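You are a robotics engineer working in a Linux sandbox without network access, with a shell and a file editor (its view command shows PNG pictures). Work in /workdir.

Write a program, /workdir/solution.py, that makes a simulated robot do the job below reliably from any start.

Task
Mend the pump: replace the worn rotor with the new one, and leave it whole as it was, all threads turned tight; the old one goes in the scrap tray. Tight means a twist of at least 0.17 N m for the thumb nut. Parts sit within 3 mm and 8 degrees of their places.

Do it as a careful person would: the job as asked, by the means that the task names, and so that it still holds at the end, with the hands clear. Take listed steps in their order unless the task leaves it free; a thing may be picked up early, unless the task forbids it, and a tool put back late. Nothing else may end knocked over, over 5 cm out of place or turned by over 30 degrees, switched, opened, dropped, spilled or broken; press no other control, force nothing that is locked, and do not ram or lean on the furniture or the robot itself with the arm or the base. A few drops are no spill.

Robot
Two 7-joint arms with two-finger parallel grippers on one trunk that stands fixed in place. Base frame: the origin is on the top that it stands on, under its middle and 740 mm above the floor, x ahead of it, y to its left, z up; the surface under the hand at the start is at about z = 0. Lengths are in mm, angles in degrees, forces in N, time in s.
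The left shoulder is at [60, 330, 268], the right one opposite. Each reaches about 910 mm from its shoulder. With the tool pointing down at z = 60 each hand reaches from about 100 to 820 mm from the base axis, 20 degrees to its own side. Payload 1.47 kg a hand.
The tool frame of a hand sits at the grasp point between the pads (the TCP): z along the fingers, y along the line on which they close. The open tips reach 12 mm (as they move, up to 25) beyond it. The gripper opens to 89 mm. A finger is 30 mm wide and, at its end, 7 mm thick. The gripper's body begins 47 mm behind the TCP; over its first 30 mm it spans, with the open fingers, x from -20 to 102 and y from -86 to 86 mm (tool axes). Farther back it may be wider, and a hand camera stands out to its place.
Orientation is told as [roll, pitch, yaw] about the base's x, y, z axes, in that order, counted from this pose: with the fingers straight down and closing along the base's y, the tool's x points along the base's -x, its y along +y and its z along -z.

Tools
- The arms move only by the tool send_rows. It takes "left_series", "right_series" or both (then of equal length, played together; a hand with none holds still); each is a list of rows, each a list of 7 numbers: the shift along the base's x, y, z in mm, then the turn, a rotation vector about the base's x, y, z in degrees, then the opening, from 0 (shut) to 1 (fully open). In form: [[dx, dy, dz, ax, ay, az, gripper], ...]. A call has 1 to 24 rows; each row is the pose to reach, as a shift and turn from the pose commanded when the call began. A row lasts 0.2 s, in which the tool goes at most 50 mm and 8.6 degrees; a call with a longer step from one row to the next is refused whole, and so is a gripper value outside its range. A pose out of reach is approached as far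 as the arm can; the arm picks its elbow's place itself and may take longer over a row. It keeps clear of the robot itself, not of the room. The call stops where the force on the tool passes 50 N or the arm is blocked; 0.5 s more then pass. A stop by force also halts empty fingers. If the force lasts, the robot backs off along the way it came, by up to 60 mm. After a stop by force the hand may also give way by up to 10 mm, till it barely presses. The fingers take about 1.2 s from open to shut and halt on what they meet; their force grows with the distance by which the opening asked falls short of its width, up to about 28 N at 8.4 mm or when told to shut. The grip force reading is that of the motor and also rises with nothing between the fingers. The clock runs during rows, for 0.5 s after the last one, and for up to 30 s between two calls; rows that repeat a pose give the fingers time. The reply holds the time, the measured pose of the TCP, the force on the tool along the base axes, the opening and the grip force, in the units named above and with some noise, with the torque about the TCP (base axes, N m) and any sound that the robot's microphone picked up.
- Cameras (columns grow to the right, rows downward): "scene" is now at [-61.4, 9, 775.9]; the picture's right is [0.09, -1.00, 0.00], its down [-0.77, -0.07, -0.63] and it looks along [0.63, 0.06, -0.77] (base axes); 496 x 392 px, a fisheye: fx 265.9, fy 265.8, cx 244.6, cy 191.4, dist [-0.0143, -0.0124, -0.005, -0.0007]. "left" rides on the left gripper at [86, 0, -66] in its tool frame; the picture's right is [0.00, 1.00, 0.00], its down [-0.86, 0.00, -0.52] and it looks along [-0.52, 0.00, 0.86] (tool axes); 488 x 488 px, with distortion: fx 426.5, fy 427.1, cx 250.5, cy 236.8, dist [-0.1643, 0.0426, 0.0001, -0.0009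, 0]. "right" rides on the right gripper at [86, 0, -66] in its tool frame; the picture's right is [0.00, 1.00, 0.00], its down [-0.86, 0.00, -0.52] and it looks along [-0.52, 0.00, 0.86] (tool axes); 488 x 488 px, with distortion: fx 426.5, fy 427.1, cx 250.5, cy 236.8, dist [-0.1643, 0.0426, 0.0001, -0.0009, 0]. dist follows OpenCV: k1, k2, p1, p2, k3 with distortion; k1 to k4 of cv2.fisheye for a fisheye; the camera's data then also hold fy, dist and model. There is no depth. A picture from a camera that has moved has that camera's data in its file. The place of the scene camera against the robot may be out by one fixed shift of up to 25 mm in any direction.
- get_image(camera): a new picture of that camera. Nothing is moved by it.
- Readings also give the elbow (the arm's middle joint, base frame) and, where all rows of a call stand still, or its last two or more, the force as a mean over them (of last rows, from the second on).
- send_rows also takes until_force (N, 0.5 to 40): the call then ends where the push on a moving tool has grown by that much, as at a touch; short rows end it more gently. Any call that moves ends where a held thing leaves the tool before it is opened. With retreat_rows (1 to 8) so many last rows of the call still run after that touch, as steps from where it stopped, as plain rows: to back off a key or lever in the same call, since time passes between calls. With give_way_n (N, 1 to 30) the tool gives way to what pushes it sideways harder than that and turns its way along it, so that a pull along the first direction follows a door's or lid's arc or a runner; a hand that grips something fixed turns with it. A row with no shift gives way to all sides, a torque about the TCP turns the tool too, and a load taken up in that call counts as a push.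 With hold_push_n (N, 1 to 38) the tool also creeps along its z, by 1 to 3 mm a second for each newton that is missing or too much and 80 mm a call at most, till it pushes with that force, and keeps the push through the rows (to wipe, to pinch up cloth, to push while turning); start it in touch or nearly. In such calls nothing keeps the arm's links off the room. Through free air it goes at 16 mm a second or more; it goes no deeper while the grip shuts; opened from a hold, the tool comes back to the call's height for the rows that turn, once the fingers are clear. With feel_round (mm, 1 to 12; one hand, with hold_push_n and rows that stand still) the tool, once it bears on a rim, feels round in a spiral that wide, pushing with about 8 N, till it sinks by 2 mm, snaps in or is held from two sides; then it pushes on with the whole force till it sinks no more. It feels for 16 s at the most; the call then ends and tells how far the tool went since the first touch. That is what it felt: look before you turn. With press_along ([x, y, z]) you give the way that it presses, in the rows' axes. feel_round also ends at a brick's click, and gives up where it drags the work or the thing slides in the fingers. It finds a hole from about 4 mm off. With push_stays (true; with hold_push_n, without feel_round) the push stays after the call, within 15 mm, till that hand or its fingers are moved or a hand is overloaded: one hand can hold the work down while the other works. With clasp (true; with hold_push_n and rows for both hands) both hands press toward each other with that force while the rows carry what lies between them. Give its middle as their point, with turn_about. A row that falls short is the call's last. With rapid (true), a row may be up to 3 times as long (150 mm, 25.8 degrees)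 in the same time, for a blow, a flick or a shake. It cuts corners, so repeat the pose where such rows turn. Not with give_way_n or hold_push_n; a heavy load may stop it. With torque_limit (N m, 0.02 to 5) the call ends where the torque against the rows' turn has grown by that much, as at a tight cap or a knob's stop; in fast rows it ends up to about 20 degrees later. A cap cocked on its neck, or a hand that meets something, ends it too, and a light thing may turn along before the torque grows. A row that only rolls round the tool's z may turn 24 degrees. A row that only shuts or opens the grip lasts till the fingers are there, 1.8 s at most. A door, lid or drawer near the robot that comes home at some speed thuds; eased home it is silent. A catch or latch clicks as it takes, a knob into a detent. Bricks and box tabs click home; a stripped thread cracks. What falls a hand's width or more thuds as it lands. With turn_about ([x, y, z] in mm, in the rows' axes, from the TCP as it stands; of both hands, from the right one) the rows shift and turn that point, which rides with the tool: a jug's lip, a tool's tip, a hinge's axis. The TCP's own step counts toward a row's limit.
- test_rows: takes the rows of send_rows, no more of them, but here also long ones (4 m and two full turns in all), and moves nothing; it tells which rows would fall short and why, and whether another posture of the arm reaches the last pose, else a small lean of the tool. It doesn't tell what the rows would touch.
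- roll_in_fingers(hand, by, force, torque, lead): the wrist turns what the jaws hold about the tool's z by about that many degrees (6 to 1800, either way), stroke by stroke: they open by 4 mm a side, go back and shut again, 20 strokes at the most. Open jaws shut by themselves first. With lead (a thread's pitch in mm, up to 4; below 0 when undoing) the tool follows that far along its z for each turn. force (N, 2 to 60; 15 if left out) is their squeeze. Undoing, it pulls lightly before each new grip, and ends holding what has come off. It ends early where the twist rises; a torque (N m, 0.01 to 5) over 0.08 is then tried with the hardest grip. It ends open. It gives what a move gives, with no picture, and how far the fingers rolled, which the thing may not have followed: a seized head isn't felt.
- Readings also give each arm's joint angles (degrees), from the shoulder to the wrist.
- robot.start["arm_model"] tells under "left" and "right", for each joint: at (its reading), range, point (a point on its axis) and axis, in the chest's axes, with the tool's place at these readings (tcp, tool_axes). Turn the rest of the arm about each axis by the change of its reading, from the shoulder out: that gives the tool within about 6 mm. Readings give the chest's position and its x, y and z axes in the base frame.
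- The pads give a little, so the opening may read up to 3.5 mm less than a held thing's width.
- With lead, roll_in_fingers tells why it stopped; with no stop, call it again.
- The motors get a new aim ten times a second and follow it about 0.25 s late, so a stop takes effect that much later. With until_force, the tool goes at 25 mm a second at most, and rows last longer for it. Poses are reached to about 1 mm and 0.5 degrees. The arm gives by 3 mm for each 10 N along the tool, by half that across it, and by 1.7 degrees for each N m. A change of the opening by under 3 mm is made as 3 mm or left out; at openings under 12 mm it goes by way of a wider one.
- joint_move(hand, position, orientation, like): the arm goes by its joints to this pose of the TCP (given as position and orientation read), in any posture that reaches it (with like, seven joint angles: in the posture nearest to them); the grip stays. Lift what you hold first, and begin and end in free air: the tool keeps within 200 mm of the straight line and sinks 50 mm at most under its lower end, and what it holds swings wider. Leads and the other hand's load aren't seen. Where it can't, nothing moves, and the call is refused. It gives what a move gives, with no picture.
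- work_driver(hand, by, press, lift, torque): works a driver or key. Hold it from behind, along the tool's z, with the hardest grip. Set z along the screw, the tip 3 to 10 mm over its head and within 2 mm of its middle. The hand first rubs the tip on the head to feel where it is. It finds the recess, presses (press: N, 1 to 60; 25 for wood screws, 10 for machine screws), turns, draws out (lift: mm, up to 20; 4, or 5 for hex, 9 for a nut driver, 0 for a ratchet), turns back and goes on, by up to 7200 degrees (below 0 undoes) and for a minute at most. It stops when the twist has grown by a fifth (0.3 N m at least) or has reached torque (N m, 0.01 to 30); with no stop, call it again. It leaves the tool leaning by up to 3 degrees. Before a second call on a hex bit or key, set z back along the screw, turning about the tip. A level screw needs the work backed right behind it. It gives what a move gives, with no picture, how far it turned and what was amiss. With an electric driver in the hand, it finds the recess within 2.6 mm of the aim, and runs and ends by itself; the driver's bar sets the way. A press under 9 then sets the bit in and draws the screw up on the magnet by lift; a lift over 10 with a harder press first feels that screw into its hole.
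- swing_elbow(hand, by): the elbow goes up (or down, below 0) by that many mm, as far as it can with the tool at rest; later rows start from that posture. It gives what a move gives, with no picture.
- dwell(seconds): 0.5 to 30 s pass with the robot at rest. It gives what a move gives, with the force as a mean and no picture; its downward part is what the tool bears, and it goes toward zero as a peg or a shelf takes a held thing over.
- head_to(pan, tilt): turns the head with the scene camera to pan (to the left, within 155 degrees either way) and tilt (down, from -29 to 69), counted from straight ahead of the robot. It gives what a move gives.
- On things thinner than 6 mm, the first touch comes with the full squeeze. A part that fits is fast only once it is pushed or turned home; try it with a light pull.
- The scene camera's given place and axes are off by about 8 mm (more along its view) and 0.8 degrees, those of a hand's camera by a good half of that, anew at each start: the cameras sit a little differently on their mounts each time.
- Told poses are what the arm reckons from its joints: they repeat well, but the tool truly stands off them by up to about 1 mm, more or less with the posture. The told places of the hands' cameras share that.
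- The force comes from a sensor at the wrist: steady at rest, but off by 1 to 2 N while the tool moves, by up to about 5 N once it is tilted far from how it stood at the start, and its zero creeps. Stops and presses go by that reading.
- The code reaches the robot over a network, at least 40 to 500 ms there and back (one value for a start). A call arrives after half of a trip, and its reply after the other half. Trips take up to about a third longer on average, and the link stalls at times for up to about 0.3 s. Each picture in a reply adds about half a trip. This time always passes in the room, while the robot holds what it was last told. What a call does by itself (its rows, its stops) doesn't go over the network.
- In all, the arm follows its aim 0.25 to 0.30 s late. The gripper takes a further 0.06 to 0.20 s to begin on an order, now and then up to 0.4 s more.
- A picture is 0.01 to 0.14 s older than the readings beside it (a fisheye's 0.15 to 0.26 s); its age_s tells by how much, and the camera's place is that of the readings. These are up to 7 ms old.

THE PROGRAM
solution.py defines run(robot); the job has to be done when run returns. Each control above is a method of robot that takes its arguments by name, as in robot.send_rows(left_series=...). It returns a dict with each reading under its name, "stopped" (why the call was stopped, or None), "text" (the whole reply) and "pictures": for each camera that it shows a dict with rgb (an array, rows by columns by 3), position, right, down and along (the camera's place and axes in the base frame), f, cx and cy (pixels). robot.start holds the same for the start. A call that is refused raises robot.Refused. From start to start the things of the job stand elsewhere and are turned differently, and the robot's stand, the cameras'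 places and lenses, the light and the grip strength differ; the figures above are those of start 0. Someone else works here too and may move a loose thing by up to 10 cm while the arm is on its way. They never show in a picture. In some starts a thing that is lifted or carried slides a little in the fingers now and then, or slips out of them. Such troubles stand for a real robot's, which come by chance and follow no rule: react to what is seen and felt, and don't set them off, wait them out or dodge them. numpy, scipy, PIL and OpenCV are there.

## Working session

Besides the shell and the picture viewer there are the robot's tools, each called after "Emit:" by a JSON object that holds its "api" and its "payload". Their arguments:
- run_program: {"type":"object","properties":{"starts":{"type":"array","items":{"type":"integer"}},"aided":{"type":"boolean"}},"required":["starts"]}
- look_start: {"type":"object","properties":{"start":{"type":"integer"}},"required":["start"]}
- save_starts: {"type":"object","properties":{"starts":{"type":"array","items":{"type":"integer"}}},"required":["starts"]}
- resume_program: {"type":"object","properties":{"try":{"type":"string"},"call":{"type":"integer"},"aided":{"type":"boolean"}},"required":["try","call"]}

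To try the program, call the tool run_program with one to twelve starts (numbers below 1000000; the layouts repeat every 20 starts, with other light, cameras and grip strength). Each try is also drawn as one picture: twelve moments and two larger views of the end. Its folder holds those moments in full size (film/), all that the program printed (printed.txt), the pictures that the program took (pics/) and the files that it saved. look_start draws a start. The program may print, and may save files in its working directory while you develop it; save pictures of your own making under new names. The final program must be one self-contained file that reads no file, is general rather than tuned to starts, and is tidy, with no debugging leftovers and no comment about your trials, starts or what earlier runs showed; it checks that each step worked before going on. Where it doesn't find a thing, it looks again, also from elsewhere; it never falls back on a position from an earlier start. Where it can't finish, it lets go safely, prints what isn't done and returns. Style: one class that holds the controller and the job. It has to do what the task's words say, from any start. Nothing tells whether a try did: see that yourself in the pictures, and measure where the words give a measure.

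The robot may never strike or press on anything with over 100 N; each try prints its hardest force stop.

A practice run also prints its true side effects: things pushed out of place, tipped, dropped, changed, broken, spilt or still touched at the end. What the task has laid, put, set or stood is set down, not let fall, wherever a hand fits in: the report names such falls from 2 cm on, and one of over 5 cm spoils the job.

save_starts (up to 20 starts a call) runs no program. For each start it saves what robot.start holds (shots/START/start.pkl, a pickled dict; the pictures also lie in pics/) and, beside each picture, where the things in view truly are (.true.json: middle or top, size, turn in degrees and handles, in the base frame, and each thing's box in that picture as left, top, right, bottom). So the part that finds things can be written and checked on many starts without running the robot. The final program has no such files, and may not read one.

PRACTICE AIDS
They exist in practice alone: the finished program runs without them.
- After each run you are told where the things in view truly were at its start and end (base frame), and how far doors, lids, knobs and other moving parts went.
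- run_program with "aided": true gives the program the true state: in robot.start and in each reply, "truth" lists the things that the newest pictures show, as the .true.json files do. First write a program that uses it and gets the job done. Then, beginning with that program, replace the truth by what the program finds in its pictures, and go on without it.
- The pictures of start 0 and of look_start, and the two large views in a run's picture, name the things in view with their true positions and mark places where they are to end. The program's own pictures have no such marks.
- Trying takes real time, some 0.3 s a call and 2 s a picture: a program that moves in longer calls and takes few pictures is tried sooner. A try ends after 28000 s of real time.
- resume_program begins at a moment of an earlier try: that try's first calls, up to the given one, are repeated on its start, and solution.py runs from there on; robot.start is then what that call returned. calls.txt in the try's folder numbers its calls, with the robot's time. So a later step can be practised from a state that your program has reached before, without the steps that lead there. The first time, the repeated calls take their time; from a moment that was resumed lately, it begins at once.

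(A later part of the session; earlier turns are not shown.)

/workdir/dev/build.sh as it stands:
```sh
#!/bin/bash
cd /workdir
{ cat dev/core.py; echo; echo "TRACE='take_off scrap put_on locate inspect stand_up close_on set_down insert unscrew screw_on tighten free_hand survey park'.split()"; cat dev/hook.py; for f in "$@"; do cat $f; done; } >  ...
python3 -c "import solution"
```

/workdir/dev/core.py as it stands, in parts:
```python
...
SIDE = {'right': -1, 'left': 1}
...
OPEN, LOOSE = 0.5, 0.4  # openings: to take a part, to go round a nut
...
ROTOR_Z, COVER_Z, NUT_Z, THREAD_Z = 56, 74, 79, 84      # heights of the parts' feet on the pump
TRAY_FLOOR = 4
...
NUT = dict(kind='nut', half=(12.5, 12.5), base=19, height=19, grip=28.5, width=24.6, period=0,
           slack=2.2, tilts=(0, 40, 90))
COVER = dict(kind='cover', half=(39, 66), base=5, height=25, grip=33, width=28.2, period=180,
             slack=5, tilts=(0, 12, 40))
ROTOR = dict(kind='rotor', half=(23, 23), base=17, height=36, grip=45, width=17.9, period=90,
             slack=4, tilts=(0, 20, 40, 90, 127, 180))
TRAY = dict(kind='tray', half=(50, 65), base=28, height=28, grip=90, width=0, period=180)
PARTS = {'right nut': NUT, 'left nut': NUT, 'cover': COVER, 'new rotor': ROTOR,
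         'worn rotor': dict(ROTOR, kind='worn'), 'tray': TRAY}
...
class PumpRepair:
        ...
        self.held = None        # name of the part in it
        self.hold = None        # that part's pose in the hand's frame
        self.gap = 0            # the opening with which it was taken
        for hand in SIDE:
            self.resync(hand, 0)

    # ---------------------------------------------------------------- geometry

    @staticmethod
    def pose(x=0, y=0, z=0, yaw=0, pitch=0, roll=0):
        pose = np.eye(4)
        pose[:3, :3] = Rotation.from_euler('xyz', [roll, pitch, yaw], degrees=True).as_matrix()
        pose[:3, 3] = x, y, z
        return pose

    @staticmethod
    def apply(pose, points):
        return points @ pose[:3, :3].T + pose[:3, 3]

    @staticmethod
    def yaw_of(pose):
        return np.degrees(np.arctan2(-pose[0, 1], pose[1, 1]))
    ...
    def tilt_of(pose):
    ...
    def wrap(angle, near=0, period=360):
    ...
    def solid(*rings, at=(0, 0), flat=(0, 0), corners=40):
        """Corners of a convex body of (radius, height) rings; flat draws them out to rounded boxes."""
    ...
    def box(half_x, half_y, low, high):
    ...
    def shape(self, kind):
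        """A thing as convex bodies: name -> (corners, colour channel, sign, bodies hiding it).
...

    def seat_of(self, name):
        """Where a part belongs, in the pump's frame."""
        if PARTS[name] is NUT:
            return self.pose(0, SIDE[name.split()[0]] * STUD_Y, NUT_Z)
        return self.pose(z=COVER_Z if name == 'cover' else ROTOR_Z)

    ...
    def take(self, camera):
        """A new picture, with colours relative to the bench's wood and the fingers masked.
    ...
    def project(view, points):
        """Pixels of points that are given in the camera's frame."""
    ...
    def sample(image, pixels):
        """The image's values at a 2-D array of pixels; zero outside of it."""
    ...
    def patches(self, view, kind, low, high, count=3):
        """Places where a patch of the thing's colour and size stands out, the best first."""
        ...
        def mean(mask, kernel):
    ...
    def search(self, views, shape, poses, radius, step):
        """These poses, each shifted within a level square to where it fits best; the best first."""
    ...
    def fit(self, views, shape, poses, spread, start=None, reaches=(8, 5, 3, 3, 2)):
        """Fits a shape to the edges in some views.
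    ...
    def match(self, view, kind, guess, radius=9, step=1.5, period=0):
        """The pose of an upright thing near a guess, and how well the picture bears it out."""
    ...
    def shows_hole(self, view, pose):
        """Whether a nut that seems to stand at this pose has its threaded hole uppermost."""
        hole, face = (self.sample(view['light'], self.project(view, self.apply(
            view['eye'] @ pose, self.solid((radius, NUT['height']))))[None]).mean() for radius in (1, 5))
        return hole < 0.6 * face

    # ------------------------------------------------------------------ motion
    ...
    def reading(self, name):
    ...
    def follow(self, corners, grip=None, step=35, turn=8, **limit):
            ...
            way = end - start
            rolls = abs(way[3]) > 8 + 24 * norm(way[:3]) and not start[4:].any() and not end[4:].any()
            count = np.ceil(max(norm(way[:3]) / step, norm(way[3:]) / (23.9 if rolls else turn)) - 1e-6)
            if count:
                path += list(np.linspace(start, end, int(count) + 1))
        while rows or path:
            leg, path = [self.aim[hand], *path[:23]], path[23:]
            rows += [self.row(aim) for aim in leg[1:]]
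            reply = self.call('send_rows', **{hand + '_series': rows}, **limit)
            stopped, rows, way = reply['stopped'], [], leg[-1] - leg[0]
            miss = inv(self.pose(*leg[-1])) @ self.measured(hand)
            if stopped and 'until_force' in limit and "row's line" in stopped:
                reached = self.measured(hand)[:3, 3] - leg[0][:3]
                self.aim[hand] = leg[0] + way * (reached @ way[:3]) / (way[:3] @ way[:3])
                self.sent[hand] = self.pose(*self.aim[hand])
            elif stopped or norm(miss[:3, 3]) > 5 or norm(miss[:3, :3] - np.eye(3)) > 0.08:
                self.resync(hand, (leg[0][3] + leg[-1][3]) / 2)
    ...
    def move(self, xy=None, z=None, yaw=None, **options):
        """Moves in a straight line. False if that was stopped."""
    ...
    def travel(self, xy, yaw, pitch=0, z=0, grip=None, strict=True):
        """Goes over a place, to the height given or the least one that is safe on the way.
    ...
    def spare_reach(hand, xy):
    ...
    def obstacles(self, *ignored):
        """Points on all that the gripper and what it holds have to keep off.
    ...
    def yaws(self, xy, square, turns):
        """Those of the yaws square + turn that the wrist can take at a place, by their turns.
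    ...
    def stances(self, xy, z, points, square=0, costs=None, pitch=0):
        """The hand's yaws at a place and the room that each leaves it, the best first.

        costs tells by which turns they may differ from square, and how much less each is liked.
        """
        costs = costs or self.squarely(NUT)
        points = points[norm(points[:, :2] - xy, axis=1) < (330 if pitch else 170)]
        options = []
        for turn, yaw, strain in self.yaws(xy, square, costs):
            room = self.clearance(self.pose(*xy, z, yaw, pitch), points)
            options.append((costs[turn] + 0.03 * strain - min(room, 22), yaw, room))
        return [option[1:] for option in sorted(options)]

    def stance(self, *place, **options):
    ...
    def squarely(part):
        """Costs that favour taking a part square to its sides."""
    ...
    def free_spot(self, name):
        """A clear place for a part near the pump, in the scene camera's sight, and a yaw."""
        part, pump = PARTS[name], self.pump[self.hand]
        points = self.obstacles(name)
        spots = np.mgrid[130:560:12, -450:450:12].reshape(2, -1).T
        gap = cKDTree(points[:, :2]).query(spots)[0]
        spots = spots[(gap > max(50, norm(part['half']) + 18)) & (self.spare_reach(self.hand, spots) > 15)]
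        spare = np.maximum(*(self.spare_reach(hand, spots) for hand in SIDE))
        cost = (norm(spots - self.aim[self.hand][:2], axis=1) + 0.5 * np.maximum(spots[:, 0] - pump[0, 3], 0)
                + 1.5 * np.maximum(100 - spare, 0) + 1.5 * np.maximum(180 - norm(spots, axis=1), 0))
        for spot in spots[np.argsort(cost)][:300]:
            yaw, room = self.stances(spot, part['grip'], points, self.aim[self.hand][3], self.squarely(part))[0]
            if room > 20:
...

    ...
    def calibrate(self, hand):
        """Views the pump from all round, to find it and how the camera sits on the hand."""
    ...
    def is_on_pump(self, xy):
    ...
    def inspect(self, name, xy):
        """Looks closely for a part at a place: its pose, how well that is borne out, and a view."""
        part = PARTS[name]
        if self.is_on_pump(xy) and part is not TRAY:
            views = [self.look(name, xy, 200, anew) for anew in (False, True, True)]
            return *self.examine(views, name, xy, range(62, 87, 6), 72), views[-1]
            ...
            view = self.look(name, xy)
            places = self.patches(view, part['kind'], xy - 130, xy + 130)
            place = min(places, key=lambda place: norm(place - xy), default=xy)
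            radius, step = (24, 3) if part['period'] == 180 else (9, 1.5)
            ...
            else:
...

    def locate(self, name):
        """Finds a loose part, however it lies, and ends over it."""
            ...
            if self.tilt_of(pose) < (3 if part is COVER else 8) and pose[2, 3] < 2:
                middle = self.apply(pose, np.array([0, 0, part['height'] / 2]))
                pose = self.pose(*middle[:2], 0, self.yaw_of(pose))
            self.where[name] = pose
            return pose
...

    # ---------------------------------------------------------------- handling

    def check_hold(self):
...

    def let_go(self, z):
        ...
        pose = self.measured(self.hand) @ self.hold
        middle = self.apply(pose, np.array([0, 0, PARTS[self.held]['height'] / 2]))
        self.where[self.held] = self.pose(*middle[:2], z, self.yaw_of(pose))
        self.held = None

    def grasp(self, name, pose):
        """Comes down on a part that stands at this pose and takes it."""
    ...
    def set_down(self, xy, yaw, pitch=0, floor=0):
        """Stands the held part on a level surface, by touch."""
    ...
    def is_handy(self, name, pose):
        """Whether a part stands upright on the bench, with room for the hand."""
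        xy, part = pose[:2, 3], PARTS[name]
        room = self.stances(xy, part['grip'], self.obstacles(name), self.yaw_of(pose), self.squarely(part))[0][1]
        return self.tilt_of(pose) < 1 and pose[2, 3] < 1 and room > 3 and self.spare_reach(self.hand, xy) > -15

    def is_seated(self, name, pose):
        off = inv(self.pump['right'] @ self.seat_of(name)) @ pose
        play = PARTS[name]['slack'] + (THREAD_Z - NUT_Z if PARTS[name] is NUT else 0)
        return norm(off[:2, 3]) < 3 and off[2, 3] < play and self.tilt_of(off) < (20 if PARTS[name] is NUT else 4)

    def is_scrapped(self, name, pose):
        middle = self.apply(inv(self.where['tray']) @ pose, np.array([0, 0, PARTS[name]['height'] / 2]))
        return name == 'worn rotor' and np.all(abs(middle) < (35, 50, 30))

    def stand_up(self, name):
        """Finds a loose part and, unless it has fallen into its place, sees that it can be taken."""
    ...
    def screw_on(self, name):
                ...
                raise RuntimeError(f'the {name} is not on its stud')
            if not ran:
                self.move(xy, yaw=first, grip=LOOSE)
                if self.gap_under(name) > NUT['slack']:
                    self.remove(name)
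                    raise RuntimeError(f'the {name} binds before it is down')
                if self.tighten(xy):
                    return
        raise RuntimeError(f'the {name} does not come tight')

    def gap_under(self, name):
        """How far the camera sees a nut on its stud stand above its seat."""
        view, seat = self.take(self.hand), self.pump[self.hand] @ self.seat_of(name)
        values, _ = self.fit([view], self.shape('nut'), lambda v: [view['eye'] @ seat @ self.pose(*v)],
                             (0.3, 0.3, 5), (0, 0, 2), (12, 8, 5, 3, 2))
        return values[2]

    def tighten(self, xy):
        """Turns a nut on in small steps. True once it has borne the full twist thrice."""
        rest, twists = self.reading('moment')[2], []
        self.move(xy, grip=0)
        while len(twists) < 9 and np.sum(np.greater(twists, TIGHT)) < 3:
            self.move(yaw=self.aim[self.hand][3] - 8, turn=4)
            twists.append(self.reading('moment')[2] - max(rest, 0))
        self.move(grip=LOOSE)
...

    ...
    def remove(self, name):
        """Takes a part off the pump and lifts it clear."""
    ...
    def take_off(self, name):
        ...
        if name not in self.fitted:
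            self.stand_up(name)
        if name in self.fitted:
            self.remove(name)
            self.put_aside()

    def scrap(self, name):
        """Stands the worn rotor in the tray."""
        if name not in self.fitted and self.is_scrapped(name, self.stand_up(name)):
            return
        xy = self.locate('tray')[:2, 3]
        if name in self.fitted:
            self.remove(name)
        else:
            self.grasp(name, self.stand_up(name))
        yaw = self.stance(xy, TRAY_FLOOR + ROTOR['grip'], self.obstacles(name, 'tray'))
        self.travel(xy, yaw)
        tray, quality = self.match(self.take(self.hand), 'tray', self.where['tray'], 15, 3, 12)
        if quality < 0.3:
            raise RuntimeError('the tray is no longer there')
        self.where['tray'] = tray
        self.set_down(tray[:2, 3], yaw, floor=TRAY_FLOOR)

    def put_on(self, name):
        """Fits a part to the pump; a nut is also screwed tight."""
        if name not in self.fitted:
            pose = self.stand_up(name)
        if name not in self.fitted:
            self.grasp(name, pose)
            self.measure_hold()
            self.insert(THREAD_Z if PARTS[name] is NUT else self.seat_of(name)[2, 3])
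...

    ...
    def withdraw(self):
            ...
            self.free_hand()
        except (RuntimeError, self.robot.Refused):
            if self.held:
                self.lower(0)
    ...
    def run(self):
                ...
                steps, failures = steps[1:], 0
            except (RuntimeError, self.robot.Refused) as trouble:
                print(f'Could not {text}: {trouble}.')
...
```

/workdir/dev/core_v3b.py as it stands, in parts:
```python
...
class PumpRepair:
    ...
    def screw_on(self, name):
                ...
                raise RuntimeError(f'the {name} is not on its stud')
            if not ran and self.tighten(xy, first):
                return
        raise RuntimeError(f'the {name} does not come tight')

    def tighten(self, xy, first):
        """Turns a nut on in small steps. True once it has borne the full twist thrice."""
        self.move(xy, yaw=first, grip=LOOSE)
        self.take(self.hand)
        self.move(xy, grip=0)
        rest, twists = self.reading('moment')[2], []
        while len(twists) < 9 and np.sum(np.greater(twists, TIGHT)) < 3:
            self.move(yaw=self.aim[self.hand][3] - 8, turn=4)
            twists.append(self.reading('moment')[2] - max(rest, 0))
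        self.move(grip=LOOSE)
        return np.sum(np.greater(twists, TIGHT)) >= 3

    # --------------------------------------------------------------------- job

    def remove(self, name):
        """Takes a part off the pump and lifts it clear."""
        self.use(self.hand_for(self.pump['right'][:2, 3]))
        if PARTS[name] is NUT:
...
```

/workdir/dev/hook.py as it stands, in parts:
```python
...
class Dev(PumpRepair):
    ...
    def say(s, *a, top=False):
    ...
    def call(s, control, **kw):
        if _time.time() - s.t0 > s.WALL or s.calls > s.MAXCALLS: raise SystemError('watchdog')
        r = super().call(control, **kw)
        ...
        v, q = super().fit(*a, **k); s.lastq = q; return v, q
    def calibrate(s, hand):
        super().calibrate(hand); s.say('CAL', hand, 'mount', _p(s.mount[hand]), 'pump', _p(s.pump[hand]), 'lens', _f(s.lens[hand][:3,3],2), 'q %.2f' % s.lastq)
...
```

```bash
cd /workdir; python3 - <<'E'
p='/workdir/dev/core.py'; s=open(p).read()
def rep(a,b,n=1):
    global s
    assert s.count(a)==n,(a,s.count(a)); s=s.replace(a,b)
rep('''            if not ran:
                self.move(xy, yaw=first, grip=LOOSE)
                if self.gap_under(name) > NUT['slack']:
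                    self.remove(name)
                    raise RuntimeError(f'the {name} binds before it is down')
                if self.tighten(xy):
                    return
        raise RuntimeError(f'the {name} does not come tight')

    def gap_under(self, name):
        """How far the camera sees a nut on its stud stand above its seat."""
        view, seat = self.take(self.hand), self.pump[self.hand] @ self.seat_of(name)
        values, _ = self.fit([view], self.shape('nut'), lambda v: [view['eye'] @ seat @ self.pose(*v)],
                             (0.3, 0.3, 5), (0, 0, 2), (12, 8, 5, 3, 2))
        return values[2]

    def tighten(self, xy):
        """Turns a nut on in small steps. True once it has borne the full twist thrice."""
        rest, twists = self.reading('moment')[2], []
        self.move(xy, grip=0)
''','''            if not ran and self.tighten(xy, first):
                if self.gap_under(name) < NUT['slack']:
                    return
                self.remove(name)
                raise RuntimeError(f'the {name} binds before it is down')
        raise RuntimeError(f'the {name} does not come tight')

    def gap_under(self, name):
        """How far the camera clearly sees a nut on its stud stand above its seat."""
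        view, seat = self.take(self.hand), self.pump[self.hand] @ self.seat_of(name)
        values, quality = self.fit(
            [view], self.shape('nut'), lambda v: [view['eye'] @ seat @ self.pose(*v)],
            (0.3, 0.3, 5), (0, 0, 2), (12, 8, 5, 3, 2))
        return values[2] if quality > 0.7 else 0

    def tighten(self, xy, yaw):
        """Turns a nut on in small steps. True once it has borne the full twist thrice."""
        self.move(xy, yaw=yaw, grip=LOOSE)
        rest, twists = self.reading('moment')[2], []
        self.move(xy, grip=0)
''')
rep('''        if name not in self.fitted and self.is_scrapped(name, self.stand_up(name)):
            return
        xy = self.locate('tray')[:2, 3]
        if name in self.fitted:
            self.remove(name)
        else:
            self.grasp(name, self.stand_up(name))
        yaw = self.stance(xy, TRAY_FLOOR + ROTOR['grip'], self.obstacles(name, 'tray'))
        self.travel(xy, yaw)
        tray, quality = self.match(self.take(self.hand), 'tray', self.where['tray'], 15, 3, 12)
        if quality < 0.3:
            raise RuntimeError('the tray is no longer there')
        self.where['tray'] = tray
        self.set_down(tray[:2, 3], yaw, floor=TRAY_FLOOR)
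''','''        xy = self.locate('tray')[:2, 3]
        if name not in self.fitted and self.is_scrapped(name, self.stand_up(name)):
            return
        if name in self.fitted:
            self.remove(name)
        else:
            self.grasp(name, self.where[name])
        yaw = self.stance(xy, TRAY_FLOOR + ROTOR['grip'], self.obstacles(name, 'tray'))
        self.travel(xy, yaw)
        self.set_down(self.confirm('tray', self.take(self.hand))[:2, 3], yaw, floor=TRAY_FLOOR)
        view = self.take(self.hand)
        self.confirm('tray', view)
        if not self.is_scrapped(name, self.confirm(name, view)):
            raise RuntimeError(f'the {name} stands beside the tray')
''')
rep('''    # ---------------------------------------------------------------- handling
''','''    def confirm(self, name, view):
        """The pose of a part that a view has to show about where it was last."""
        pose, quality = self.match(view, PARTS[name]['kind'], self.where[name], 15, 3, 12)
        if quality < 0.3:
            raise RuntimeError(f'the {name} is no longer where it was')
        self.where[name] = pose
        return pose

    # ---------------------------------------------------------------- handling
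''')
rep('''        middle = self.apply(inv(self.where['tray']) @ pose, np.array([0, 0, PARTS[name]['height'] / 2]))
        return name == 'worn rotor' and np.all(abs(middle) < (35, 50, 30))
''','''        return name == 'worn rotor' and np.all(
            abs(self.middle(name, inv(self.where['tray']) @ pose)) < (35, 50, 30))
''')
rep('''    def seat_of(self, name):''','''    def middle(self, name, pose):
        return self.apply(pose, np.array([0, 0, PARTS[name]['height'] / 2]))

    def seat_of(self, name):''')
rep('''                middle = self.apply(pose, np.array([0, 0, part['height'] / 2]))
                pose = self.pose(*middle[:2], 0, self.yaw_of(pose))
''','''                pose = self.pose(*self.middle(name, pose)[:2], 0, self.yaw_of(pose))
''')
rep('''        middle = self.apply(pose, np.array([0, 0, PARTS[self.held]['height'] / 2]))
        self.where[self.held] = self.pose(*middle[:2], z, self.yaw_of(pose))
''','''        self.where[self.held] = self.pose(*self.middle(self.held, pose)[:2], z, self.yaw_of(pose))
''')
rep('''            pose = self.stand_up(name)
        if name not in self.fitted:
            self.grasp(name, pose)
''','''            self.stand_up(name)
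        if name not in self.fitted:
            self.grasp(name, self.where[name])
''')
open(p,'w').write(s)
E
awk 'length>104 {print NR": "length": "$0}' dev/core.py
```

```text
382: 107:         pose = self.search([view], shape, [guess @ self.pose(yaw=turn) for turn in turns], radius, step)[0]
419: 105:             view['eye'] @ pose, self.solid((radius, NUT['height']))))[None]).mean() for radius in (1, 5))
593: 107:             blocks += [(pose, part['half'], part['base']), (pose, [part['width'] / 2] * 2, part['height'])]
629: 112:             local = self.apply(inv(self.pose(x, y, 0, yaw)), points[norm(points[:, :2] - (x, y), axis=1) < 330])
686: 107:         spots = spots[(gap > max(50, norm(part['half']) + 18)) & (self.spare_reach(self.hand, spots) > 15)]
688: 109:         cost = (norm(spots - self.aim[self.hand][:2], axis=1) + 0.5 * np.maximum(spots[:, 0] - pump[0, 3], 0)
691: 112:             yaw, room = self.stances(spot, part['grip'], points, self.aim[self.hand][3], self.squarely(part))[0]
698: 107:         """The pitch that best rights a part whose axis is given in the hand's frame, and the tilt left."""
716: 109:         for _, yaw, strain in self.yaws(handle, np.degrees(np.arctan2(axis[1], axis[0])), range(0, 360, 15)):
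865: 107:             pose, quality = self.match(view, part['kind'], self.pose(*place), radius, step, part['period'])
978: 113:         room = self.stances(xy, part['grip'], self.obstacles(name), self.yaw_of(pose), self.squarely(part))[0][1]
979: 111:         return self.tilt_of(pose) < 1 and pose[2, 3] < 1 and room > 3 and self.spare_reach(self.hand, xy) > -15
984: 114:         return norm(off[:2, 3]) < 3 and off[2, 3] < play and self.tilt_of(off) < (20 if PARTS[name] is NUT else 4)
1021: 105:         yaw = self.wrap(self.yaw_of(goal) - self.yaw_of(self.hold), yaw, PARTS[self.held]['period'] or 1)
1029: 105:         costs = {turn: 20 * (part is COVER and turn > 0) for turn in range(0, 360, part['period'] or 15)}
```

```bash
cd /workdir; python3 - <<'E'
p='/workdir/dev/core.py'; s=open(p).read()
def rep(a,b,n=1):
    global s
    assert s.count(a)==n,(a,s.count(a)); s=s.replace(a,b)
rep('''        pose = self.search([view], shape, [guess @ self.pose(yaw=turn) for turn in turns], radius, step)[0]
''','''        guesses = [guess @ self.pose(yaw=turn) for turn in turns]
        pose = self.search([view], shape, guesses, radius, step)[0]
''')
rep('''        hole, face = (self.sample(view['light'], self.project(view, self.apply(
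            view['eye'] @ pose, self.solid((radius, NUT['height']))))[None]).mean() for radius in (1, 5))
        return hole < 0.6 * face
''','''        circles = np.array([self.solid((radius, NUT['height'])) for radius in (1, 5)])
        pixels = self.project(view, self.apply(view['eye'] @ pose, circles))
        hole, face = self.sample(view['light'], pixels).mean(1)
        return hole < 0.6 * face
''')
rep('''            blocks += [(pose, part['half'], part['base']), (pose, [part['width'] / 2] * 2, part['height'])]
''','''            blocks.append((pose, part['half'], part['base']))
            blocks.append((pose, [part['width'] / 2] * 2, part['height']))
''')
rep('''            local = self.apply(inv(self.pose(x, y, 0, yaw)), points[norm(points[:, :2] - (x, y), axis=1) < 330])
''','''            local = self.apply(inv(self.pose(x, y, 0, yaw)), self.near(points, (x, y)))
''')
rep('''        points = points[norm(points[:, :2] - xy, axis=1) < (330 if pitch else 170)]
''','''        points = self.near(points, xy, 330 if pitch else 170)
''')
rep('''        points = self.obstacles(name)
        points = points[norm(points[:, :2] - handle[:2], axis=1) < 330]
        tips, options = self.box(15, opening / 2 + 7, -25, -25), []
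        for _, yaw, strain in self.yaws(handle, np.degrees(np.arctan2(axis[1], axis[0])), range(0, 360, 15)):
''','''        points = self.near(self.obstacles(name), handle[:2])
        tips, options = self.box(15, opening / 2 + 7, -25, -25), []
        heading = np.degrees(np.arctan2(axis[1], axis[0]))
        for _, yaw, strain in self.yaws(handle, heading, range(0, 360, 15)):
''')
rep('''    @staticmethod
    def yaw_of(pose):''','''    @staticmethod
    def near(points, xy, radius=330):
        return points[norm(points[:, :2] - xy, axis=1) < radius]

    @staticmethod
    def yaw_of(pose):''')
rep('''        spots = spots[(gap > max(50, norm(part['half']) + 18)) & (self.spare_reach(self.hand, spots) > 15)]
        spare = np.maximum(*(self.spare_reach(hand, spots) for hand in SIDE))
        cost = (norm(spots - self.aim[self.hand][:2], axis=1) + 0.5 * np.maximum(spots[:, 0] - pump[0, 3], 0)
                + 1.5 * np.maximum(100 - spare, 0) + 1.5 * np.maximum(180 - norm(spots, axis=1), 0))
        for spot in spots[np.argsort(cost)][:300]:
            yaw, room = self.stances(spot, part['grip'], points, self.aim[self.hand][3], self.squarely(part))[0]
''','''        spots = spots[gap > max(50, norm(part['half']) + 18)]
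        spots = spots[self.spare_reach(self.hand, spots) > 15]
        spare = np.maximum(*(self.spare_reach(hand, spots) for hand in SIDE))
        cost = (norm(spots - aim[:2], axis=1) + 0.5 * np.maximum(spots[:, 0] - pump[0, 3], 0)
                + 1.5 * np.maximum(100 - spare, 0) + 1.5 * np.maximum(180 - norm(spots, axis=1), 0))
        for spot in spots[np.argsort(cost)][:300]:
            yaw, room = self.stances(spot, part['grip'], points, aim[3], self.squarely(part))[0]
''')
rep('''        part, pump = PARTS[name], self.pump[self.hand]
        points = self.obstacles(name)
''','''        part, pump, aim = PARTS[name], self.pump[self.hand], self.aim[self.hand]
        points = self.obstacles(name)
''')
rep('''        """The pitch that best rights a part whose axis is given in the hand's frame, and the tilt left."""
''','''        """The pitch that best rights a part with this axis in the hand's frame, and the tilt left."""
''')
rep('''            pose, quality = self.match(view, part['kind'], self.pose(*place), radius, step, part['period'])
''','''            pose, quality = self.match(view, kind, self.pose(*place), radius, step, part['period'])
''')
rep('''            places = self.patches(view, part['kind'], xy - 130, xy + 130)
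''','''            places = self.patches(view, kind, xy - 130, xy + 130)
''')
rep('''        part = PARTS[name]
        if self.is_on_pump(xy) and part is not TRAY:
''','''        part, kind = PARTS[name], PARTS[name]['kind']
        if self.is_on_pump(xy) and part is not TRAY:
''')
rep('''        xy, part = pose[:2, 3], PARTS[name]
        room = self.stances(xy, part['grip'], self.obstacles(name), self.yaw_of(pose), self.squarely(part))[0][1]
        return self.tilt_of(pose) < 1 and pose[2, 3] < 1 and room > 3 and self.spare_reach(self.hand, xy) > -15
''','''        xy, part, points = pose[:2, 3], PARTS[name], self.obstacles(name)
        _, room = self.stances(xy, part['grip'], points, self.yaw_of(pose), self.squarely(part))[0]
        stands = self.tilt_of(pose) < 1 and pose[2, 3] < 1
        return stands and room > 3 and self.spare_reach(self.hand, xy) > -15
''')
rep('''        off = inv(self.pump['right'] @ self.seat_of(name)) @ pose
        play = PARTS[name]['slack'] + (THREAD_Z - NUT_Z if PARTS[name] is NUT else 0)
        return norm(off[:2, 3]) < 3 and off[2, 3] < play and self.tilt_of(off) < (20 if PARTS[name] is NUT else 4)
''','''        part, off = PARTS[name], inv(self.pump['right'] @ self.seat_of(name)) @ pose
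        rise, lean = (THREAD_Z - NUT_Z, 20) if part is NUT else (0, 4)
        return norm(off[:2, 3]) < 3 and off[2, 3] < rise + part['slack'] and self.tilt_of(off) < lean
''')
rep('''        yaw = self.wrap(self.yaw_of(goal) - self.yaw_of(self.hold), yaw, PARTS[self.held]['period'] or 1)
''','''        period = PARTS[self.held]['period'] or 1
        yaw = self.wrap(self.yaw_of(goal) - self.yaw_of(self.hold), yaw, period)
''')
rep('''        costs = {turn: 20 * (part is COVER and turn > 0) for turn in range(0, 360, part['period'] or 15)}
''','''        costs = {turn: 20 * (part is COVER and turn > 0)
                 for turn in range(0, 360, part['period'] or 15)}
''')
rep("except (RuntimeError, self.robot.Refused) as trouble:","except Exception as trouble:")
rep('''        except (RuntimeError, self.robot.Refused):
            if self.held:''','''        except Exception:
            if self.held:''')
rep("twists.append(self.reading('moment')[2] - max(rest, 0))","twists.append(self.reading('moment')[2] - rest)")
open(p,'w').write(s)
E
awk 'length>104 {print NR": "length": "$0}' dev/core.py
sed -i "s/raise SystemError('watchdog')/raise KeyboardInterrupt('watchdog')/" dev/hook.py
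python3 - <<'E'
p='/workdir/dev/hook.py'; s=open(p).read()
s=s.replace("    def calibrate(s, hand):","    def confirm(s, name, view):\n        s.say('>> confirm', name); return super().confirm(name, view)\n    def calibrate(s, hand):")
open(p,'w').write(s)
E
bash dev/build.sh
```

```text
(no output)
```

Emit:
{"api": "run_program", "payload": {"starts": [60,61,62,63,64,65,66,67,68,69,70,71], "aided": true}}

```text
start 60: the program ran to its end; ended at 621 s after 232 calls; force stops 0; side effects: none; picture: runs/019_start60/film.png
truly, at the start (base frame, mm): new rotor middle [305.0, -200.0, 18.0], turned 78.0 degrees; pump cover middle [310.0, 0.0, 87.0], turned -90.0 degrees; thumb nut middle [310.0, 52.0, 89.0], turned -90.0 degrees; thumb nut middle [310.0, -52.0, 89.0], turned -90.0 degrees; worn rotor middle [310.0, 0.0, 74.0], turned -90.0 degrees; scrap tray top [290.0, 250.0, 4.0], turned -90.0 degrees; leaflet middle [530.0, 28.0, 133.0], turned -95.0 degrees; scrap tray middle [290.0, 250.0, 14.0], turned -90.0 degrees
truly, at the end (base frame, mm): new rotor middle [310.0, 0.0, 74.0], turned 90.0 degrees; pump cover middle [311.0, 0.0, 87.0], turned -90.0 degrees; thumb nut middle [310.0, 52.0, 88.0], turned 91.0 degrees; thumb nut middle [310.0, -52.0, 88.0], turned 78.0 degrees; worn rotor middle [290.0, 250.0, 22.0], turned -75.0 degrees; scrap tray top [290.0, 250.0, 4.0], turned -90.0 degrees; scrap tray middle [290.0, 250.0, 14.0], turned -90.0 degrees
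The pump is mended.
 232  621.0 END wall 807

start 61: the program ran to its end; ended at 579 s after 228 calls; force stops 0; side effects: none; picture: runs/019_start61/film.png
truly, at the start (base frame, mm): new rotor middle [252.0, -247.0, 18.0], turned -48.0 degrees; pump cover middle [310.0, -50.0, 87.0], turned -90.0 degrees; thumb nut middle [310.0, 2.0, 89.0], turned -90.0 degrees; thumb nut middle [310.0, -102.0, 89.0], turned -90.0 degrees; worn rotor middle [310.0, -50.0, 74.0], turned -90.0 degrees; scrap tray top [290.0, 200.0, 4.0], turned -90.0 degrees; leaflet middle [552.0, -81.0, 133.0], turned -86.0 degrees; scrap tray middle [290.0, 200.0, 14.0], turned -90.0 degrees
truly, at the end (base frame, mm): new rotor middle [310.0, -50.0, 74.0], turned 0.0 degrees; pump cover middle [311.0, -51.0, 87.0], turned -90.0 degrees; thumb nut middle [310.0, 2.0, 88.0], turned 72.0 degrees; thumb nut middle [310.0, -102.0, 88.0], turned 138.0 degrees; worn rotor middle [291.0, 201.0, 22.0], turned -75.0 degrees; scrap tray top [290.0, 200.0, 4.0], turned -90.0 degrees; scrap tray middle [290.0, 200.0, 14.0], turned -90.0 degrees
The pump is mended.
 228  578.6 END wall 789

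start 62: the program ran to its end; ended at 581 s after 230 calls; force stops 0; side effects: none; picture: runs/019_start62/film.png
truly, at the start (base frame, mm): new rotor middle [251.0, -218.0, 18.0], turned -53.0 degrees; pump cover middle [310.0, -50.0, 87.0], turned -90.0 degrees; thumb nut middle [310.0, 2.0, 89.0], turned -90.0 degrees; thumb nut middle [310.0, -102.0, 89.0], turned -90.0 degrees; worn rotor middle [310.0, -50.0, 74.0], turned -90.0 degrees; scrap tray top [290.0, 200.0, 4.0], turned -90.0 degrees; leaflet middle [571.0, 6.0, 133.0], turned -94.0 degrees; scrap tray middle [290.0, 200.0, 14.0], turned -90.0 degrees
truly, at the end (base frame, mm): new rotor middle [310.0, -50.0, 74.0], turned 0.0 degrees; pump cover middle [311.0, -50.0, 87.0], turned -90.0 degrees; thumb nut middle [310.0, 2.0, 88.0], turned 41.0 degrees; thumb nut middle [310.0, -102.0, 88.0], turned 77.0 degrees; worn rotor middle [290.0, 200.0, 22.0], turned -75.0 degrees; scrap tray top [290.0, 200.0, 4.0], turned -90.0 degrees; scrap tray middle [290.0, 200.0, 14.0], turned -90.0 degrees
The pump is mended.
 230  581.3 END wall 808

start 63: the program ran to its end; ended at 627 s after 227 calls; force stops 0; side effects: none; picture: runs/019_start63/film.png
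truly, at the start (base frame, mm): new rotor middle [431.0, -259.0, 18.0], turned -118.0 degrees; pump cover middle [360.0, 0.0, 87.0], turned -90.0 degrees; thumb nut middle [360.0, 52.0, 89.0], turned -90.0 degrees; thumb nut middle [360.0, -52.0, 89.0], turned -90.0 degrees; worn rotor middle [360.0, 0.0, 74.0], turned -90.0 degrees; scrap tray top [340.0, 250.0, 4.0], turned -90.0 degrees; scrap tray middle [340.0, 250.0, 14.0], turned -90.0 degrees; leaflet middle [635.0, 112.0, 133.0], turned -95.0 degrees
truly, at the end (base frame, mm): new rotor middle [360.0, 0.0, 74.0], turned -90.0 degrees; pump cover middle [361.0, -1.0, 87.0], turned -90.0 degrees; thumb nut middle [360.0, 52.0, 88.0], turned 72.0 degrees; thumb nut middle [360.0, -52.0, 88.0], turned 77.0 degrees; worn rotor middle [341.0, 251.0, 22.0], turned -75.0 degrees; scrap tray top [340.0, 250.0, 4.0], turned -90.0 degrees; scrap tray middle [340.0, 250.0, 14.0], turned -90.0 degrees
The pump is mended.
 227  627.2 END wall 806

start 64: the program ran to its end; ended at 425 s after 305 calls; force stops 0; side effects: none; picture: runs/019_start64/film.png
truly, at the start (base frame, mm): new rotor middle [250.0, -258.0, 18.0], turned 114.0 degrees; pump cover middle [360.0, -50.0, 87.0], turned -90.0 degrees; thumb nut middle [360.0, 2.0, 89.0], turned -90.0 degrees; thumb nut middle [360.0, -102.0, 89.0], turned -90.0 degrees; worn rotor middle [360.0, -50.0, 74.0], turned -90.0 degrees; scrap tray top [340.0, 200.0, 4.0], turned -90.0 degrees; scrap tray middle [340.0, 200.0, 14.0], turned -90.0 degrees; leaflet middle [689.0, -138.0, 133.0], turned -100.0 degrees
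truly, at the end (base frame, mm): new rotor middle [169.0, -262.0, 18.0], turned 112.0 degrees; pump cover middle [204.0, -91.0, 13.0], turned -78.0 degrees; thumb nut middle [226.0, 18.0, 12.0], turned 81.0 degrees; thumb nut middle [358.0, -210.0, 10.0], turned 128.0 degrees; worn rotor middle [339.0, 201.0, 22.0], turned -90.0 degrees; scrap tray top [340.0, 200.0, 4.0], turned -90.0 degrees; scrap tray middle [340.0, 200.0, 14.0], turned -90.0 degrees
Could not take the cover off: the cover is not in the fingers.
Could not put the new rotor in: the fingers did not get hold of the new rotor.
Could not put the new rotor in: the right hand does not get there.
Could not put the new rotor in: the right hand does not get there.
Could not put the new rotor in: the right hand does not get there.
Could not put the new rotor in: the right hand does not get there.
Could not put the new rotor in: the right hand does not get there.
Could not put the new rotor in: the right hand does not get there.
Not done: put the new rotor in, put the cover on, screw the right nut on, screw the left nut on
 305  425.0 END wall 625

start 65: the program ran to its end; ended at 616 s after 229 calls; force stops 0; side effects: none; picture: runs/019_start65/film.png
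truly, at the start (base frame, mm): new rotor middle [136.0, -43.0, 18.0], turned 12.0 degrees; pump cover middle [310.0, -50.0, 87.0], turned -90.0 degrees; thumb nut middle [310.0, 2.0, 89.0], turned -90.0 degrees; thumb nut middle [310.0, -102.0, 89.0], turned -90.0 degrees; worn rotor middle [310.0, -50.0, 74.0], turned -90.0 degrees; scrap tray top [290.0, 200.0, 4.0], turned -90.0 degrees; leaflet middle [531.0, 35.0, 133.0], turned -85.0 degrees; scrap tray middle [290.0, 200.0, 14.0], turned -90.0 degrees
truly, at the end (base frame, mm): new rotor middle [310.0, -50.0, 74.0], turned 179.0 degrees; pump cover middle [310.0, -49.0, 87.0], turned -90.0 degrees; thumb nut middle [310.0, 2.0, 88.0], turned 90.0 degrees; thumb nut middle [310.0, -102.0, 88.0], turned 77.0 degrees; worn rotor middle [290.0, 201.0, 22.0], turned -75.0 degrees; scrap tray top [290.0, 200.0, 4.0], turned -90.0 degrees; scrap tray middle [290.0, 200.0, 14.0], turned -90.0 degrees
The pump is mended.
 229  615.4 END wall 806

start 66: the program ran to its end; ended at 608 s after 227 calls; force stops 0; side effects: none; picture: runs/019_start66/film.png
truly, at the start (base frame, mm): new rotor middle [450.0, -273.0, 18.0], turned 152.0 degrees; pump cover middle [310.0, -50.0, 87.0], turned -90.0 degrees; thumb nut middle [310.0, 2.0, 89.0], turned -90.0 degrees; thumb nut middle [310.0, -102.0, 89.0], turned -90.0 degrees; worn rotor middle [310.0, -50.0, 74.0], turned -90.0 degrees; scrap tray top [290.0, 200.0, 4.0], turned -90.0 degrees; scrap tray middle [290.0, 200.0, 14.0], turned -90.0 degrees; leaflet middle [605.0, 77.0, 133.0], turned -78.0 degrees
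truly, at the end (base frame, mm): new rotor middle [310.0, -50.0, 74.0], turned 180.0 degrees; pump cover middle [310.0, -49.0, 87.0], turned -90.0 degrees; thumb nut middle [310.0, 2.0, 88.0], turned 73.0 degrees; thumb nut middle [310.0, -102.0, 88.0], turned 75.0 degrees; worn rotor middle [289.0, 200.0, 22.0], turned -75.0 degrees; scrap tray top [290.0, 200.0, 4.0], turned -90.0 degrees; scrap tray middle [290.0, 200.0, 14.0], turned -90.0 degrees
The pump is mended.
 227  607.5 END wall 790

start 67: the program ran to its end; ended at 647 s after 233 calls; force stops 0; side effects: none; picture: runs/019_start67/film.png
truly, at the start (base frame, mm): new rotor middle [279.0, -41.0, 18.0], turned -51.0 degrees; pump cover middle [360.0, 100.0, 87.0], turned -90.0 degrees; thumb nut middle [360.0, 152.0, 89.0], turned -90.0 degrees; thumb nut middle [360.0, 48.0, 89.0], turned -90.0 degrees; worn rotor middle [360.0, 100.0, 74.0], turned -90.0 degrees; scrap tray top [340.0, 350.0, 4.0], turned -90.0 degrees; scrap tray middle [340.0, 350.0, 14.0], turned -90.0 degrees; leaflet middle [658.0, 210.0, 133.0], turned -99.0 degrees
truly, at the end (base frame, mm): new rotor middle [279.0, -41.0, 18.0], turned -51.0 degrees; pump cover middle [358.0, -161.0, 13.0], turned -90.0 degrees; thumb nut middle [249.0, 91.0, 10.0], turned 127.0 degrees; thumb nut middle [356.0, -53.0, 10.0], turned 125.0 degrees; worn rotor middle [226.0, 149.0, 18.0], turned -60.0 degrees; scrap tray top [340.0, 350.0, 4.0], turned -90.0 degrees; scrap tray middle [340.0, 350.0, 14.0], turned -90.0 degrees
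Could not put the worn rotor in the tray: the right hand did not get through.
Could not put the worn rotor in the tray: the right hand did not get through.
Could not put the worn rotor in the tray: the right hand did not get through.
Could not put the worn rotor in the tray: the right hand did not get through.
Could not put the worn rotor in the tray: the right hand did not get through.
Could not put the worn rotor in the tray: the right hand did not get through.
Could not put the worn rotor in the tray: the right hand did not get through.
Not done: put the worn rotor in the tray, put the new rotor in, put the cover on, screw the right nut on, screw the left nut on
 233  647.1 END wall 811

start 68: the program ran to its end; ended at 561 s after 226 calls; force stops 0; side effects: none; picture: runs/019_start68/film.png
truly, at the start (base frame, mm): new rotor middle [371.0, -171.0, 18.0], turned 62.0 degrees; pump cover middle [310.0, 0.0, 87.0], turned -90.0 degrees; thumb nut middle [310.0, 52.0, 89.0], turned -90.0 degrees; thumb nut middle [310.0, -52.0, 89.0], turned -90.0 degrees; worn rotor middle [310.0, 0.0, 74.0], turned -90.0 degrees; scrap tray top [290.0, 250.0, 4.0], turned -90.0 degrees; scrap tray middle [290.0, 250.0, 14.0], turned -90.0 degrees; leaflet middle [575.0, -89.0, 133.0], turned -102.0 degrees
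truly, at the end (base frame, mm): new rotor middle [310.0, 0.0, 74.0], turned -180.0 degrees; pump cover middle [311.0, 0.0, 87.0], turned -90.0 degrees; thumb nut middle [310.0, 52.0, 88.0], turned 96.0 degrees; thumb nut middle [310.0, -52.0, 88.0], turned 90.0 degrees; worn rotor middle [290.0, 250.0, 22.0], turned -75.0 degrees; scrap tray top [290.0, 250.0, 4.0], turned -90.0 degrees; scrap tray middle [290.0, 250.0, 14.0], turned -90.0 degrees
The pump is mended.
 226  561.3 END wall 774

start 69: the program ran to its end; ended at 651 s after 230 calls; force stops 0; side effects: none; picture: runs/019_start69/film.png
truly, at the start (base frame, mm): new rotor middle [202.0, -65.0, 18.0], turned -114.0 degrees; pump cover middle [310.0, -50.0, 87.0], turned -90.0 degrees; thumb nut middle [310.0, 2.0, 89.0], turned -90.0 degrees; thumb nut middle [310.0, -102.0, 89.0], turned -90.0 degrees; worn rotor middle [310.0, -50.0, 74.0], turned -90.0 degrees; scrap tray top [290.0, 200.0, 4.0], turned -90.0 degrees; scrap tray middle [290.0, 200.0, 14.0], turned -90.0 degrees; leaflet middle [657.0, -104.0, 133.0], turned -90.0 degrees
truly, at the end (base frame, mm): new rotor middle [310.0, -50.0, 74.0], turned -90.0 degrees; pump cover middle [311.0, -50.0, 87.0], turned -90.0 degrees; thumb nut middle [310.0, 2.0, 88.0], turned 60.0 degrees; thumb nut middle [310.0, -102.0, 88.0], turned 76.0 degrees; worn rotor middle [289.0, 201.0, 22.0], turned -75.0 degrees; scrap tray top [290.0, 200.0, 4.0], turned -90.0 degrees; scrap tray middle [290.0, 200.0, 14.0], turned -90.0 degrees
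The pump is mended.
 230  650.4 END wall 913

start 70: the program ran to its end; ended at 605 s after 257 calls; force stops 0; side effects: none; picture: runs/019_start70/film.png
truly, at the start (base frame, mm): new rotor middle [234.0, -233.0, 18.0], turned -89.0 degrees; pump cover middle [360.0, 0.0, 87.0], turned -90.0 degrees; thumb nut middle [360.0, 52.0, 89.0], turned -90.0 degrees; thumb nut middle [360.0, -52.0, 89.0], turned -90.0 degrees; worn rotor middle [360.0, 0.0, 74.0], turned -90.0 degrees; scrap tray top [340.0, 250.0, 4.0], turned -90.0 degrees; scrap tray middle [340.0, 250.0, 14.0], turned -90.0 degrees; leaflet middle [696.0, -125.0, 133.0], turned -90.0 degrees
truly, at the end (base frame, mm): new rotor middle [360.0, 0.0, 74.0], turned 90.0 degrees; pump cover middle [360.0, 0.0, 87.0], turned -90.0 degrees; thumb nut middle [360.0, 52.0, 88.0], turned 67.0 degrees; thumb nut middle [360.0, -52.0, 88.0], turned 71.0 degrees; worn rotor middle [341.0, 251.0, 22.0], turned -75.0 degrees; scrap tray top [340.0, 250.0, 4.0], turned -90.0 degrees; scrap tray middle [340.0, 250.0, 14.0], turned -90.0 degrees
Could not put the new rotor in: the new rotor is not in the fingers.
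The pump is mended.
 257  605.3 END wall 880

start 71: the program ran to its end; ended at 587 s after 239 calls; force stops 0; side effects: none; picture: runs/019_start71/film.png
truly, at the start (base frame, mm): new rotor middle [233.0, -246.0, 18.0], turned 113.0 degrees; pump cover middle [310.0, 0.0, 87.0], turned -90.0 degrees; thumb nut middle [310.0, 52.0, 89.0], turned -90.0 degrees; thumb nut middle [310.0, -52.0, 89.0], turned -90.0 degrees; worn rotor middle [310.0, 0.0, 74.0], turned -90.0 degrees; scrap tray top [290.0, 250.0, 4.0], turned -90.0 degrees; leaflet middle [554.0, -85.0, 133.0], turned -74.0 degrees; scrap tray middle [290.0, 250.0, 14.0], turned -90.0 degrees
truly, at the end (base frame, mm): new rotor middle [310.0, 0.0, 74.0], turned 179.0 degrees; pump cover middle [310.0, 0.0, 87.0], turned -90.0 degrees; thumb nut middle [310.0, 52.0, 88.0], turned 76.0 degrees; thumb nut middle [310.0, -52.0, 88.0], turned 7.0 degrees; worn rotor middle [289.0, 250.0, 22.0], turned -75.0 degrees; scrap tray top [290.0, 250.0, 4.0], turned -90.0 degrees; scrap tray middle [290.0, 250.0, 14.0], turned -90.0 degrees
Could not screw the right nut on: the fingers did not get hold of the right nut.
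The pump is mended.
 239  587.4 END wall 835
```

```bash
cd /workdir; grep -n ">> scrap" runs/019_start67/log.txt | head -3; awk '$1>=104 && $1<=135' runs/019_start67/log.txt | grep -v '  !! ' | sed -e 's/send_rows //; s/ M \[[^]]*\]//; s/ F \[[^]]*\]//' | cut -c1-330
```

```text
116:  95  278.0 >> scrap worn rotor
147: 115  329.5 >> scrap worn rotor
181: 135  382.9 >> scrap worn rotor
 104  297.1 l  p [259.1 500.0 320.5] o [0.3 -0.1 179.6] w 88.8 g 0.1 j [-51 -43 7 138 5 86 -47] 
 105  299.6 joint_move l  p [260.5 500.4 319.3] o [0.0 -0.2 85.4] w 88.8 g 0.0 j [-22 -44 -12 138 -9 86 -125] 
 105  299.6 >> close_on worn rotor [360.2 100.0 56.0 -0.1 0.0 0.0] [360.17 100.03 101.    -0.1    0.     0.  ] 0.50 13.90 21.90
 106  305.6 r  p [360.9 100.2 149.9] o [-0.3 0.0 -0.3] w 44.4 g 0.1 j [12 22 48 110 -20 56 -111] 
 107  308.6 r {'until_force': 6} p [360.4 99.8 101.1] o [-0.2 -0.1 -0.4] w 44.4 g 0.1 j [14 26 45 113 -24 50 -108] 
 108  310.4 r  p [360.6 99.7 101.2] o [-0.2 -0.1 0.1] w 18.0 g 27.3 j [14 26 45 113 -24 50 -108] 
 109  312.7 r {'until_force': 15} p [360.5 100.0 126.8] o [-0.2 -0.1 0.1] w 18.0 g 27.7 j [13 24 46 112 -22 53 -110] 
 110  316.8 r  p [341.0 333.7 87.5] o [0.0 0.0 11.7] w 18.0 g 27.6 j [62 77 34 20 -33 86 -119] right hand out of reach, approached as far as the arm can: row 15 (row 15: the arm is stretched; short by 16.0 mm and 1.0 degrees)
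 110  316.8 >> free_hand
 110  316.8 >> set_down [490 150] -78.30 0
 111  322.0 r  p [490.3 150.0 87.4] o [0.0 -0.2 -78.2] w 18.0 g 27.3 j [39 43 13 79 -10 59 -48] 
 112  324.3 r {'until_force': 6} p [490.8 150.3 55.4] o [0.0 -0.2 -78.2] w 18.0 g 28.0 j [39 46 13 80 -11 55 -47] 
 113  326.4 r {'until_force': 3} p [490.6 150.5 45.5] o [0.0 -0.2 -78.2] w 18.0 g 28.3 j [39 47 12 80 -11 54 -47] stopped in row 7 (right hand): TOUCH
 114  328.0 r  p [490.6 150.5 45.5] o [0.0 -0.2 -78.2] w 44.8 g 0.0 j [39 47 12 80 -11 54 -47] 
 115  329.5 r  p [490.4 150.2 149.4] o [0.0 -0.2 -78.2] w 44.8 g 0.0 j [39 40 14 75 -10 67 -48] 
 115  329.5 >> scrap worn rotor
 115  329.5 >> locate tray
 115  329.5 >> inspect tray [340.59 349.94]
 115  329.5 >> park right
 116  330.9 r  p [490.9 150.1 199.4] o [0.0 -0.2 -78.2] w 44.8 g 0.1 j [39 38 15 69 -9 74 -49] 
 117  336.9 r  p [260.0 -500.5 319.5] o [0.1 0.0 -78.2] w 88.8 g 0.0 j [5 -52 -28 137 -22 91 -116] 
 118  338.5 joint_move r  p [261.1 -500.1 320.4] o [0.0 0.0 -85.4] w 88.8 g 0.1 j [-29 -43 -7 138 -5 86 -129] 
 119  343.1 l  p [341.1 350.4 149.5] o [0.1 -0.1 -179.8] w 44.8 g 0.0 j [-34 -37 30 159 22 56 -21] 
 120  343.1 PIC 15 left new rotor [279 -41 0] y-51 t0; pump cover [358 -161 0] y-90 t0; thumb nut [249 91 0] y127 t0; thumb nut [356 -53 0] y125 t0; worn rotor [491 151 0] y-168 t0; scrap tray [340 350 0] y-90 t0
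 120  343.1    match tray [340.6 349.8 0.0 -0.1 0.0 0.0] q 0.81
 120  343.1 >> stand_up worn rotor
 120  343.1 >> locate worn rotor
 120  343.1 >> inspect worn rotor [490.59 150.9 ]
 120  343.1 >> park left
 121  344.8 l  p [340.5 349.7 200.6] o [0.0 0.1 179.7] w 44.8 g 0.1 j [-34 -42 26 154 19 66 -22] 
 122  348.1 l  p [259.4 500.4 320.3] o [0.1 0.0 179.7] w 88.8 g 0.1 j [-45 -43 3 138 2 86 -44] 
 123  350.8 joint_move l  p [260.6 499.8 319.7] o [-0.1 0.1 85.5] w 88.8 g 0.0 j [-29 -44 -8 138 -5 86 -129] 
 124  357.2 r  p [490.8 150.7 149.7] o [-0.3 -0.2 -78.6] w 44.0 g 0.0 j [21 47 44 73 -32 72 -37] 
 125  357.2 PIC 16 right new rotor [279 -41 0] y-51 t0; pump cover [358 -161 0] y-90 t0; thumb nut [249 91 0] y127 t0; thumb nut [356 -53 0] y125 t0; worn rotor [491 151 0] y-168 t0; scrap tray [340 350 0] y-90 t0
 125  357.2    match worn [491.0 151.5 0.0 11.9 0.0 0.0] q 0.95
 125  357.2 >> close_on worn rotor [491.0 151.5 0.0 11.9 0.0 0.0] [491.03 151.47  45.   -78.11   0.     0.  ] 0.50 13.90 21.90
 126  358.8 r  p [491.0 151.5 150.3] o [-0.1 -0.1 -78.1] w 44.0 g 0.0 j [20 47 44 73 -32 72 -37] 
 127  364.0 r {'until_force': 6} p [491.4 151.3 45.3] o [-0.1 -0.1 -77.6] w 44.0 g 0.0 j [21 55 41 78 -38 61 -35] 
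 128  365.7 r  p [491.4 151.4 45.7] o [0.0 0.0 -77.6] w 18.0 g 28.3 j [21 54 41 78 -38 61 -35] 
 129  371.2 r  p [360.3 325.7 88.6] o [0.1 0.0 27.7] w 18.0 g 28.2 j [55 76 49 26 -48 86 -133] 
 130  372.4 r  p [357.1 327.1 87.4] o [0.1 0.1 27.9] w 18.0 g 27.6 j [56 77 49 25 -47 87 -133] right hand out of reach, approached as far as the arm can: row 1 (row 1: the arm is stretched; short by 28.0 mm and 2.0 degrees)
 130  372.4 >> free_hand
 130  372.4 >> set_down [226 150] 27.90 0
 131  375.5 r  p [226.1 149.8 87.6] o [0.2 0.0 27.9] w 18.0 g 28.3 j [15 34 62 117 -39 52 -110] 
 132  377.9 r {'until_force': 6} p [225.7 150.2 56.2] o [0.2 0.1 27.9] w 18.0 g 28.4 j [18 38 57 117 -43 49 -108] 
 133  380.0 r {'until_force': 3} p [226.2 150.9 45.8] o [0.2 0.0 27.9] w 18.0 g 27.6 j [19 39 56 117 -44 48 -107] stopped in row 7 (right hand): TOUCH
 134  381.3 r  p [226.3 149.6 46.0] o [0.2 0.0 27.9] w 44.8 g 0.0 j [19 38 56 117 -44 48 -107] 
 135  382.9 r  p [226.4 150.1 149.4] o [0.3 -0.1 27.9] w 44.8 g 0.0 j [9 29 69 114 -31 58 -115] 
 135  382.9 >> scrap worn rotor
 135  382.9 >> locate tray
 135  382.9 >> inspect tray [340.57 349.76]
 135  382.9 >> park right
```

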